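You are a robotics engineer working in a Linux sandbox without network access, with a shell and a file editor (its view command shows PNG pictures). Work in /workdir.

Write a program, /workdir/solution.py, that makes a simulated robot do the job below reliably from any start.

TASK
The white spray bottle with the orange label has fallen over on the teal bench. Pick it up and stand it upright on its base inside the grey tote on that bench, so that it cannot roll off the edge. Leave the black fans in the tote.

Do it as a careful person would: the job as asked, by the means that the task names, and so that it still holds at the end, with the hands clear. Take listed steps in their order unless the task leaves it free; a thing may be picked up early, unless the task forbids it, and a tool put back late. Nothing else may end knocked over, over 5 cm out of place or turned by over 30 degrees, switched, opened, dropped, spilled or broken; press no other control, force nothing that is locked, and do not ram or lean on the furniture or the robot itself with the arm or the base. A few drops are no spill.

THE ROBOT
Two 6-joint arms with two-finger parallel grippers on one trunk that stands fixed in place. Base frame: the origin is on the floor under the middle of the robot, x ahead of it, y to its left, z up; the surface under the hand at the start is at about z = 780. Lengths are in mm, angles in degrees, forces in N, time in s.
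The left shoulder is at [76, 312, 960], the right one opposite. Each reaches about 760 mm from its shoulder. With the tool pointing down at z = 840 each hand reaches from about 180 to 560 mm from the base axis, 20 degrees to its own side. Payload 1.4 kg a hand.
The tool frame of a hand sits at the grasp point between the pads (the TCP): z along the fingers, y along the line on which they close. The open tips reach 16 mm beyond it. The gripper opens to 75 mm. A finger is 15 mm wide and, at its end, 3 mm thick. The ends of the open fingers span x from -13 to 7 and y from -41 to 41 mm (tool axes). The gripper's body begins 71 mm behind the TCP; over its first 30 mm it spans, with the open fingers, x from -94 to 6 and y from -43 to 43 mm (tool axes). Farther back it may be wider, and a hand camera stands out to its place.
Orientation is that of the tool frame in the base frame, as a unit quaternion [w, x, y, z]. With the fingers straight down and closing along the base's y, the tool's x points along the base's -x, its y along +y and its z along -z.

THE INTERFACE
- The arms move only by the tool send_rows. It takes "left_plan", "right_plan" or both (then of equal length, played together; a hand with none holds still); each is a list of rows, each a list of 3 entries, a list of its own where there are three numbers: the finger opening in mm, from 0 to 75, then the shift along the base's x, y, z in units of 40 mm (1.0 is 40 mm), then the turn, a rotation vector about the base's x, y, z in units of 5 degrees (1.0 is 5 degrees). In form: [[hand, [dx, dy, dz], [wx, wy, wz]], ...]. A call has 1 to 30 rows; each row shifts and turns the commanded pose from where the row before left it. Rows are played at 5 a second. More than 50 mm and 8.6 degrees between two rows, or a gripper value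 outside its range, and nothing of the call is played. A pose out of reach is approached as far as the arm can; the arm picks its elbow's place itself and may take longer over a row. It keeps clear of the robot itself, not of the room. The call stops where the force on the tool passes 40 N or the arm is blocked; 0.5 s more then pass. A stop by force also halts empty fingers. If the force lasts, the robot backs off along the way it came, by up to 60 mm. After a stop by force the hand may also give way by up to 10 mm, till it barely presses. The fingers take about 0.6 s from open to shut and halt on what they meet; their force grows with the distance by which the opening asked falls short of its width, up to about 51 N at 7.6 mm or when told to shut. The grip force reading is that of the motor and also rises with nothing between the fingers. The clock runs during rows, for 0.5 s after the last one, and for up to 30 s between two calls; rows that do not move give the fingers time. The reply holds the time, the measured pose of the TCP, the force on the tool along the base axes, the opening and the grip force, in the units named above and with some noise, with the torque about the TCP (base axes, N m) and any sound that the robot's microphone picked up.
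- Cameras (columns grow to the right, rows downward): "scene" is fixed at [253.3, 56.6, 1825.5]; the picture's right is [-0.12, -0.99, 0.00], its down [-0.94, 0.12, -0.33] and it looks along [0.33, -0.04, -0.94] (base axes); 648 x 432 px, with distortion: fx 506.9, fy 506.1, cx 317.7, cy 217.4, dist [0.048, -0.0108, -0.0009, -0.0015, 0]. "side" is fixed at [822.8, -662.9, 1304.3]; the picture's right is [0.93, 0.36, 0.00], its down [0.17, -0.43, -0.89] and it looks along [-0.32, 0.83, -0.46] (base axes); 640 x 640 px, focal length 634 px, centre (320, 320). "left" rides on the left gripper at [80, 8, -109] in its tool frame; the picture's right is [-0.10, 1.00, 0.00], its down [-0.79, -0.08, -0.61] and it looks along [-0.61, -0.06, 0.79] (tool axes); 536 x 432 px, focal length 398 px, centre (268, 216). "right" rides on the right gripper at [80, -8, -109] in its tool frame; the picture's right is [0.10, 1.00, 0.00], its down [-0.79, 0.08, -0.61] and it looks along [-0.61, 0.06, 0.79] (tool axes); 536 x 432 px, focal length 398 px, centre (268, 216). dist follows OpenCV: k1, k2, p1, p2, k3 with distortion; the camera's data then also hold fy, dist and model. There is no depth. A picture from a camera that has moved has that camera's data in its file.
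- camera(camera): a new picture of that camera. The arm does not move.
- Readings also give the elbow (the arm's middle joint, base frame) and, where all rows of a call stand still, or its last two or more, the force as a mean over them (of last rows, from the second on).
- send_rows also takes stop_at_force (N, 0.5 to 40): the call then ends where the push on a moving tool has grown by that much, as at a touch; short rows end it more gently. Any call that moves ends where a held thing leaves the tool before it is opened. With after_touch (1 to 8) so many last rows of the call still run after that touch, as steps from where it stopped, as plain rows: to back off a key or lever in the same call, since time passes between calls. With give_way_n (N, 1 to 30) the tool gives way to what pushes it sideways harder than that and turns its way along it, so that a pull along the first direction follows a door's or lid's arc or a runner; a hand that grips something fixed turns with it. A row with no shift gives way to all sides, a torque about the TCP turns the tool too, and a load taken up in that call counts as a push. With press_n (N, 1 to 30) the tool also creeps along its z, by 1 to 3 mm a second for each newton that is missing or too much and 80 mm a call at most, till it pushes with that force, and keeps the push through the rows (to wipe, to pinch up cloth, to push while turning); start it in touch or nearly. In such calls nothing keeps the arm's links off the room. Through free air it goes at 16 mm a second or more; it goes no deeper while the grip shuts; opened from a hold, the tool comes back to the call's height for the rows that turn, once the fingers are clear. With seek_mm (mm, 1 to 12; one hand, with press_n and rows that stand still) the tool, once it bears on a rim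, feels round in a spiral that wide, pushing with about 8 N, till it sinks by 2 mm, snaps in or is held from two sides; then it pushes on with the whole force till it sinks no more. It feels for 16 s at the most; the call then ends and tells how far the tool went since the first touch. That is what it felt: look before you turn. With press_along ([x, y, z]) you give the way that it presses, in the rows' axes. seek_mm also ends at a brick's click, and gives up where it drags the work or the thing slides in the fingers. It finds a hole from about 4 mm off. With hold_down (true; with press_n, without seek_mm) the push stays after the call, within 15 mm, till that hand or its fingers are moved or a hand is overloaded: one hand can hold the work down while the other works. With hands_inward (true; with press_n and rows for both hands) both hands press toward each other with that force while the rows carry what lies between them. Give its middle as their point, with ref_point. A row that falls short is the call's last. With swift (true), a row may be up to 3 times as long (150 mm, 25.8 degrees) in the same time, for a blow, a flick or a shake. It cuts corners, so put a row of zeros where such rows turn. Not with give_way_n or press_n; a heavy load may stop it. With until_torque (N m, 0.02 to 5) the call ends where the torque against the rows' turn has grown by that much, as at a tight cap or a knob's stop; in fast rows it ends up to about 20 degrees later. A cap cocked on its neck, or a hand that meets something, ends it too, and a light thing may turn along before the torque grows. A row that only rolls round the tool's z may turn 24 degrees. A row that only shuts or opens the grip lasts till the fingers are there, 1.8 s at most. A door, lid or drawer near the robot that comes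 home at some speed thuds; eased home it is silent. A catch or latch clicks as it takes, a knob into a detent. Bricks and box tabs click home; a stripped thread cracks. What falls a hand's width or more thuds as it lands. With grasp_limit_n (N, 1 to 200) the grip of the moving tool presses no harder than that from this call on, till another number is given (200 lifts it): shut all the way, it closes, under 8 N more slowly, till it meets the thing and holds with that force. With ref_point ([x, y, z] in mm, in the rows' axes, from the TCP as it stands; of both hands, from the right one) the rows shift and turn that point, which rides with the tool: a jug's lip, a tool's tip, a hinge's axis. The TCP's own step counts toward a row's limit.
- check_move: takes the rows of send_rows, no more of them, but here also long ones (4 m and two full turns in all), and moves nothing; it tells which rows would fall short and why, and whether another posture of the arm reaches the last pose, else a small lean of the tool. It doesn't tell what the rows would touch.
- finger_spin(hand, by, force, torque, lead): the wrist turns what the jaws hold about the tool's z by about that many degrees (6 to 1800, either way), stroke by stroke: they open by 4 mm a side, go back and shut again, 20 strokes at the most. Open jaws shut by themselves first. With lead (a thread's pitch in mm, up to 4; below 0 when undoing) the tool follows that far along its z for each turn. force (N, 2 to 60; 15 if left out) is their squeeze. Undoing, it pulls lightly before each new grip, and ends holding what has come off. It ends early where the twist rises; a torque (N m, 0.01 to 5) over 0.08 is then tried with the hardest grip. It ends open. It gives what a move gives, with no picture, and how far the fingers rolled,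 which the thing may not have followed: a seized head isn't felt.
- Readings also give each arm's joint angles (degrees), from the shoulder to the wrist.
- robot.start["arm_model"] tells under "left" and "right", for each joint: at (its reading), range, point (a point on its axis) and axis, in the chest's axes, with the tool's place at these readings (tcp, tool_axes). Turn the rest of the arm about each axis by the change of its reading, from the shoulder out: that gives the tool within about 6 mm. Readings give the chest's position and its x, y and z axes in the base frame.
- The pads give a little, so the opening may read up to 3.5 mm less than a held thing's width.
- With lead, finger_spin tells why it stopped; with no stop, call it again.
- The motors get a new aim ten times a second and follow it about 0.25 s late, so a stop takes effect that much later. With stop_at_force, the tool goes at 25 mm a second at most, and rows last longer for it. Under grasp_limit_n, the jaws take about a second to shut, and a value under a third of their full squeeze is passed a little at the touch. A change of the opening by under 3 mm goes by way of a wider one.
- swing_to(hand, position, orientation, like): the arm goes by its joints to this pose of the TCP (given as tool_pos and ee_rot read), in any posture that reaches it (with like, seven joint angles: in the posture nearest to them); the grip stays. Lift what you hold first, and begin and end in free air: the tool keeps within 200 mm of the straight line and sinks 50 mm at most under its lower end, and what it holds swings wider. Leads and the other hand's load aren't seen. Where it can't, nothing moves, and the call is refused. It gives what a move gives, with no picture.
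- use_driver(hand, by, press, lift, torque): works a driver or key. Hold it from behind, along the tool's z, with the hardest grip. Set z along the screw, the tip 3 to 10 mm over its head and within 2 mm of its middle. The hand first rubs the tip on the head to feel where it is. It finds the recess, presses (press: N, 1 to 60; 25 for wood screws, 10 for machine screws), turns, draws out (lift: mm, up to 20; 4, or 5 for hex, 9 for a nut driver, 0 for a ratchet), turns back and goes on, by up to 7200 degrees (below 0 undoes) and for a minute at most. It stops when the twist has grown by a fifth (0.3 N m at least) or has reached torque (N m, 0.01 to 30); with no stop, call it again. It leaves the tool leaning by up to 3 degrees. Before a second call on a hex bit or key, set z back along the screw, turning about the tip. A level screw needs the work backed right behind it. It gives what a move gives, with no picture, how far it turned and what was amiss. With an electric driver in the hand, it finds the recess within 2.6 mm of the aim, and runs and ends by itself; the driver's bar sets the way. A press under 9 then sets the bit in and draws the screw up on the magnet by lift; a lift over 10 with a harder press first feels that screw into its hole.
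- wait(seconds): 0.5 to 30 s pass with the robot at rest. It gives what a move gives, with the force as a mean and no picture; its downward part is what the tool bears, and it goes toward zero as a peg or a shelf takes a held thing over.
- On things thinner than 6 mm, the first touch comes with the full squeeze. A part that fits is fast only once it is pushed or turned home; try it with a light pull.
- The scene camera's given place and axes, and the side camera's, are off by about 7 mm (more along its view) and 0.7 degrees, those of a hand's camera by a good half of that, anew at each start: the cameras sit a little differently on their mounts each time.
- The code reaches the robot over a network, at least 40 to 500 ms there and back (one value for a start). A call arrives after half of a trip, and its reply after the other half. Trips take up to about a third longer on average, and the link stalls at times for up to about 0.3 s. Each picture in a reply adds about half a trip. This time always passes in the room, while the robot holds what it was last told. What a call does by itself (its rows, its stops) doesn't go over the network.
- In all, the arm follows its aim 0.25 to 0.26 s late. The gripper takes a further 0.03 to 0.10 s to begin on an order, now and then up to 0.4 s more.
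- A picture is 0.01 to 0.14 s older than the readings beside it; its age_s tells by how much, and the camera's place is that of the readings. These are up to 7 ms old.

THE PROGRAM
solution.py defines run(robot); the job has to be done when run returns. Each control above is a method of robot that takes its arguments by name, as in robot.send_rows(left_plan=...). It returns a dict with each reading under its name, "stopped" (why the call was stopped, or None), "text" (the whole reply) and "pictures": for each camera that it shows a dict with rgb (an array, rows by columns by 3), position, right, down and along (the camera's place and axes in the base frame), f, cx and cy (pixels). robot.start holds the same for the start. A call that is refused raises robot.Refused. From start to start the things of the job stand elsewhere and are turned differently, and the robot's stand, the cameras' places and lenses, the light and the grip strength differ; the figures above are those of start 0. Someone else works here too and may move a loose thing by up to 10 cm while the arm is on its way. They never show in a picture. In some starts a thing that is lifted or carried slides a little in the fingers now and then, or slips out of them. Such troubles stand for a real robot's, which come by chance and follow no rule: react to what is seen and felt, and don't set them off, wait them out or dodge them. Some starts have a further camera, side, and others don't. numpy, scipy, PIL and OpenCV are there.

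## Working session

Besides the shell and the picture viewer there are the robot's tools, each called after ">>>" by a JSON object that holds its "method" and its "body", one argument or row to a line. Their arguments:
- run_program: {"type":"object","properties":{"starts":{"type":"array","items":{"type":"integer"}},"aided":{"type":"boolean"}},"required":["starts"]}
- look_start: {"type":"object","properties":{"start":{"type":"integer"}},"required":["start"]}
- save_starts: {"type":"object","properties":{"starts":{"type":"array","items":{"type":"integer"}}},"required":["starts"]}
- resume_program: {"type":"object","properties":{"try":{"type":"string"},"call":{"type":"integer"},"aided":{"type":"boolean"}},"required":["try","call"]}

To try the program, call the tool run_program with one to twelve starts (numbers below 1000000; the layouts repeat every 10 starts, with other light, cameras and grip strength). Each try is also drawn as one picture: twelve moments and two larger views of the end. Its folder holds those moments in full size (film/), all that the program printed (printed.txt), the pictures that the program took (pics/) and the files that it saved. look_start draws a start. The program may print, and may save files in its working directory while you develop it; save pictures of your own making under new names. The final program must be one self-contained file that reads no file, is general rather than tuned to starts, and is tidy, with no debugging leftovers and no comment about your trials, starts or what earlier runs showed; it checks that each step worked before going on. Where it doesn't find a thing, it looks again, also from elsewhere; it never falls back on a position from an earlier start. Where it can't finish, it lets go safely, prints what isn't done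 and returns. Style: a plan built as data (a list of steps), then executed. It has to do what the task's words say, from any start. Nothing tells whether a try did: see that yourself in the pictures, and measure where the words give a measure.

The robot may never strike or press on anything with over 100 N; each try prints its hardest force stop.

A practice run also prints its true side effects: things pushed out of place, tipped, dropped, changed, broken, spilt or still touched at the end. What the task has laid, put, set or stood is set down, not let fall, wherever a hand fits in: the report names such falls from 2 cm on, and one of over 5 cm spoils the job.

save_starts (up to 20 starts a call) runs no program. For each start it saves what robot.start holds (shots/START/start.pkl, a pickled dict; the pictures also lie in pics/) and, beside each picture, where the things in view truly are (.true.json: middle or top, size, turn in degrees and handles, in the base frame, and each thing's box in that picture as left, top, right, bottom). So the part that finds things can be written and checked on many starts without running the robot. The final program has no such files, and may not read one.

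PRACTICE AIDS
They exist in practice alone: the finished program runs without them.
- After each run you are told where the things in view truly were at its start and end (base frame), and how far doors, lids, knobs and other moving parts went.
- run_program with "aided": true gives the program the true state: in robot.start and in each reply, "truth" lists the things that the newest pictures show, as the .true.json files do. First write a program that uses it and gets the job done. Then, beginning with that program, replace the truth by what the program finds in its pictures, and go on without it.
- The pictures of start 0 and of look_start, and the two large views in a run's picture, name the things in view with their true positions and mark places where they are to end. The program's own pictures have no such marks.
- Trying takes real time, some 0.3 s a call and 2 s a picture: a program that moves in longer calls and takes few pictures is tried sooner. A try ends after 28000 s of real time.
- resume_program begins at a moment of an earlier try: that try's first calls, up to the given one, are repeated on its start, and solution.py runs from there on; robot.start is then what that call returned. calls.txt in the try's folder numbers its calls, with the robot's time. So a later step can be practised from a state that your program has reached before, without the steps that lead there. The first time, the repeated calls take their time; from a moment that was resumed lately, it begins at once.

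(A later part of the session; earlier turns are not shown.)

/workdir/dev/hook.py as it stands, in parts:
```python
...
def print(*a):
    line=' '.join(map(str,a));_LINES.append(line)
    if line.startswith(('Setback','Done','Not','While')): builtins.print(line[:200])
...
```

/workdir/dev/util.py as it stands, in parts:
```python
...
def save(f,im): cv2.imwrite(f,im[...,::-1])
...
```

```bash
cd /workdir; cmp solution.py solution_run054.py && echo same; python3 - <<'E'
import glob
from PIL import Image,ImageDraw
fs=sorted(glob.glob('runs/05[45]_start*/film.png'));print(len(fs))
S=Image.new('RGB',(6*260,4*174))
for i,f in enumerate(fs):
    im=Image.open(f).convert('RGB').crop((20,600,620,1000)).resize((260,174));ImageDraw.Draw(im).text((3,3),f.split('/')[1],fill='yellow');S.paste(im,(i%6*260,i//6*174))
S.save('pics/ends_054_055.png')
E
grep -H "Setback" runs/05[45]_start*/printed.txt | cut -c1-150
```

```text
same
22
runs/054_start500/printed.txt:Setback: the bottle is sliding out of the fingers
runs/054_start506/printed.txt:Setback: the move was stopped in row 24 (left hand): the held thing left the tool; the commanded pose is now the measure
runs/054_start506/printed.txt:Setback: the move was stopped in row 14 (left hand): the held thing left the tool; the commanded pose is now the measure
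runs/054_start507/printed.txt:Setback: the move was stopped in row 15 (left hand): the force on the tool passed its limit at 40 N (the readings are fr
runs/054_start511/printed.txt:Setback: the move was stopped in row 22 (left hand): the held thing left the tool; the commanded pose is now the measure
runs/054_start514/printed.txt:Setback: the move was stopped in row 29 (left hand): the held thing left the tool; the commanded pose is now the measure
runs/055_start612/printed.txt:Setback: the move was stopped in row 11 (left hand): the held thing left the tool; the commanded pose is now the measure
```

View /workdir/pics/ends_054_055.png

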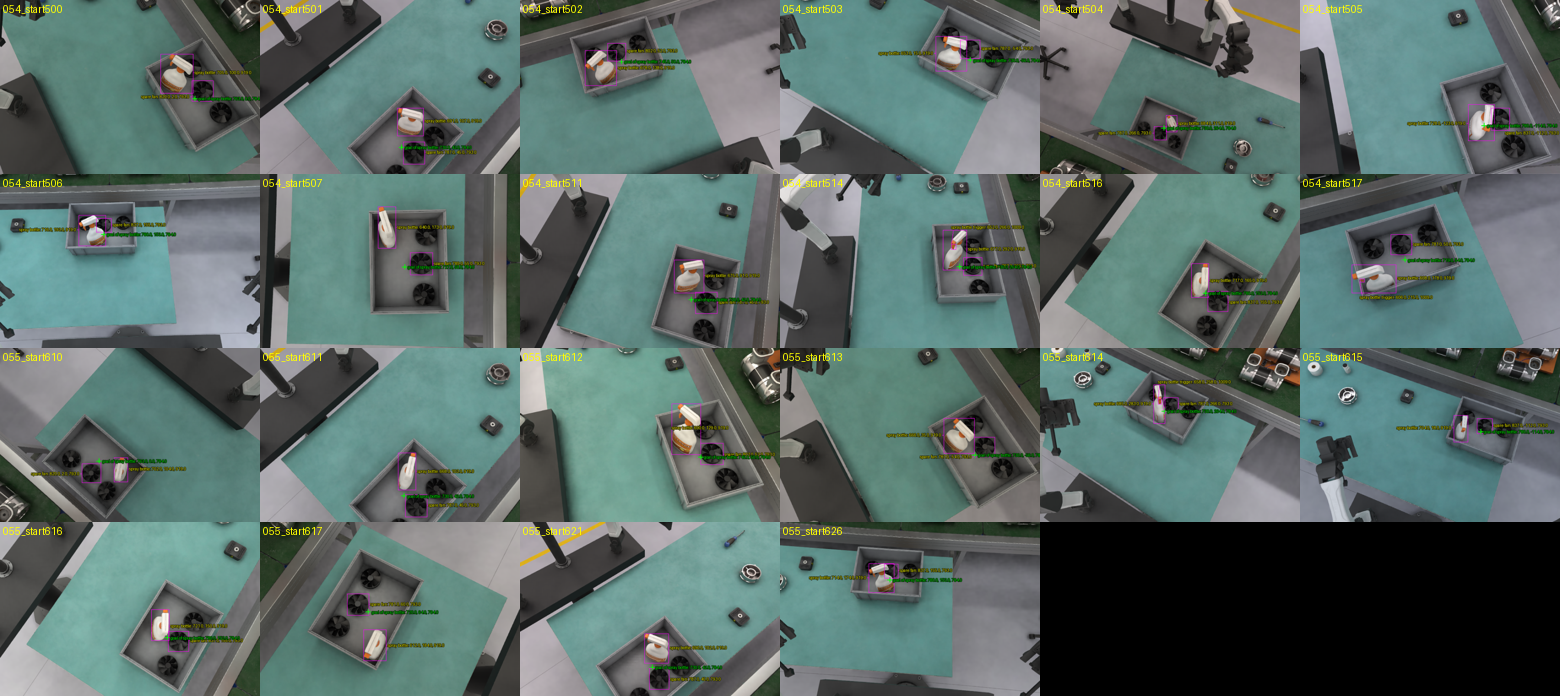

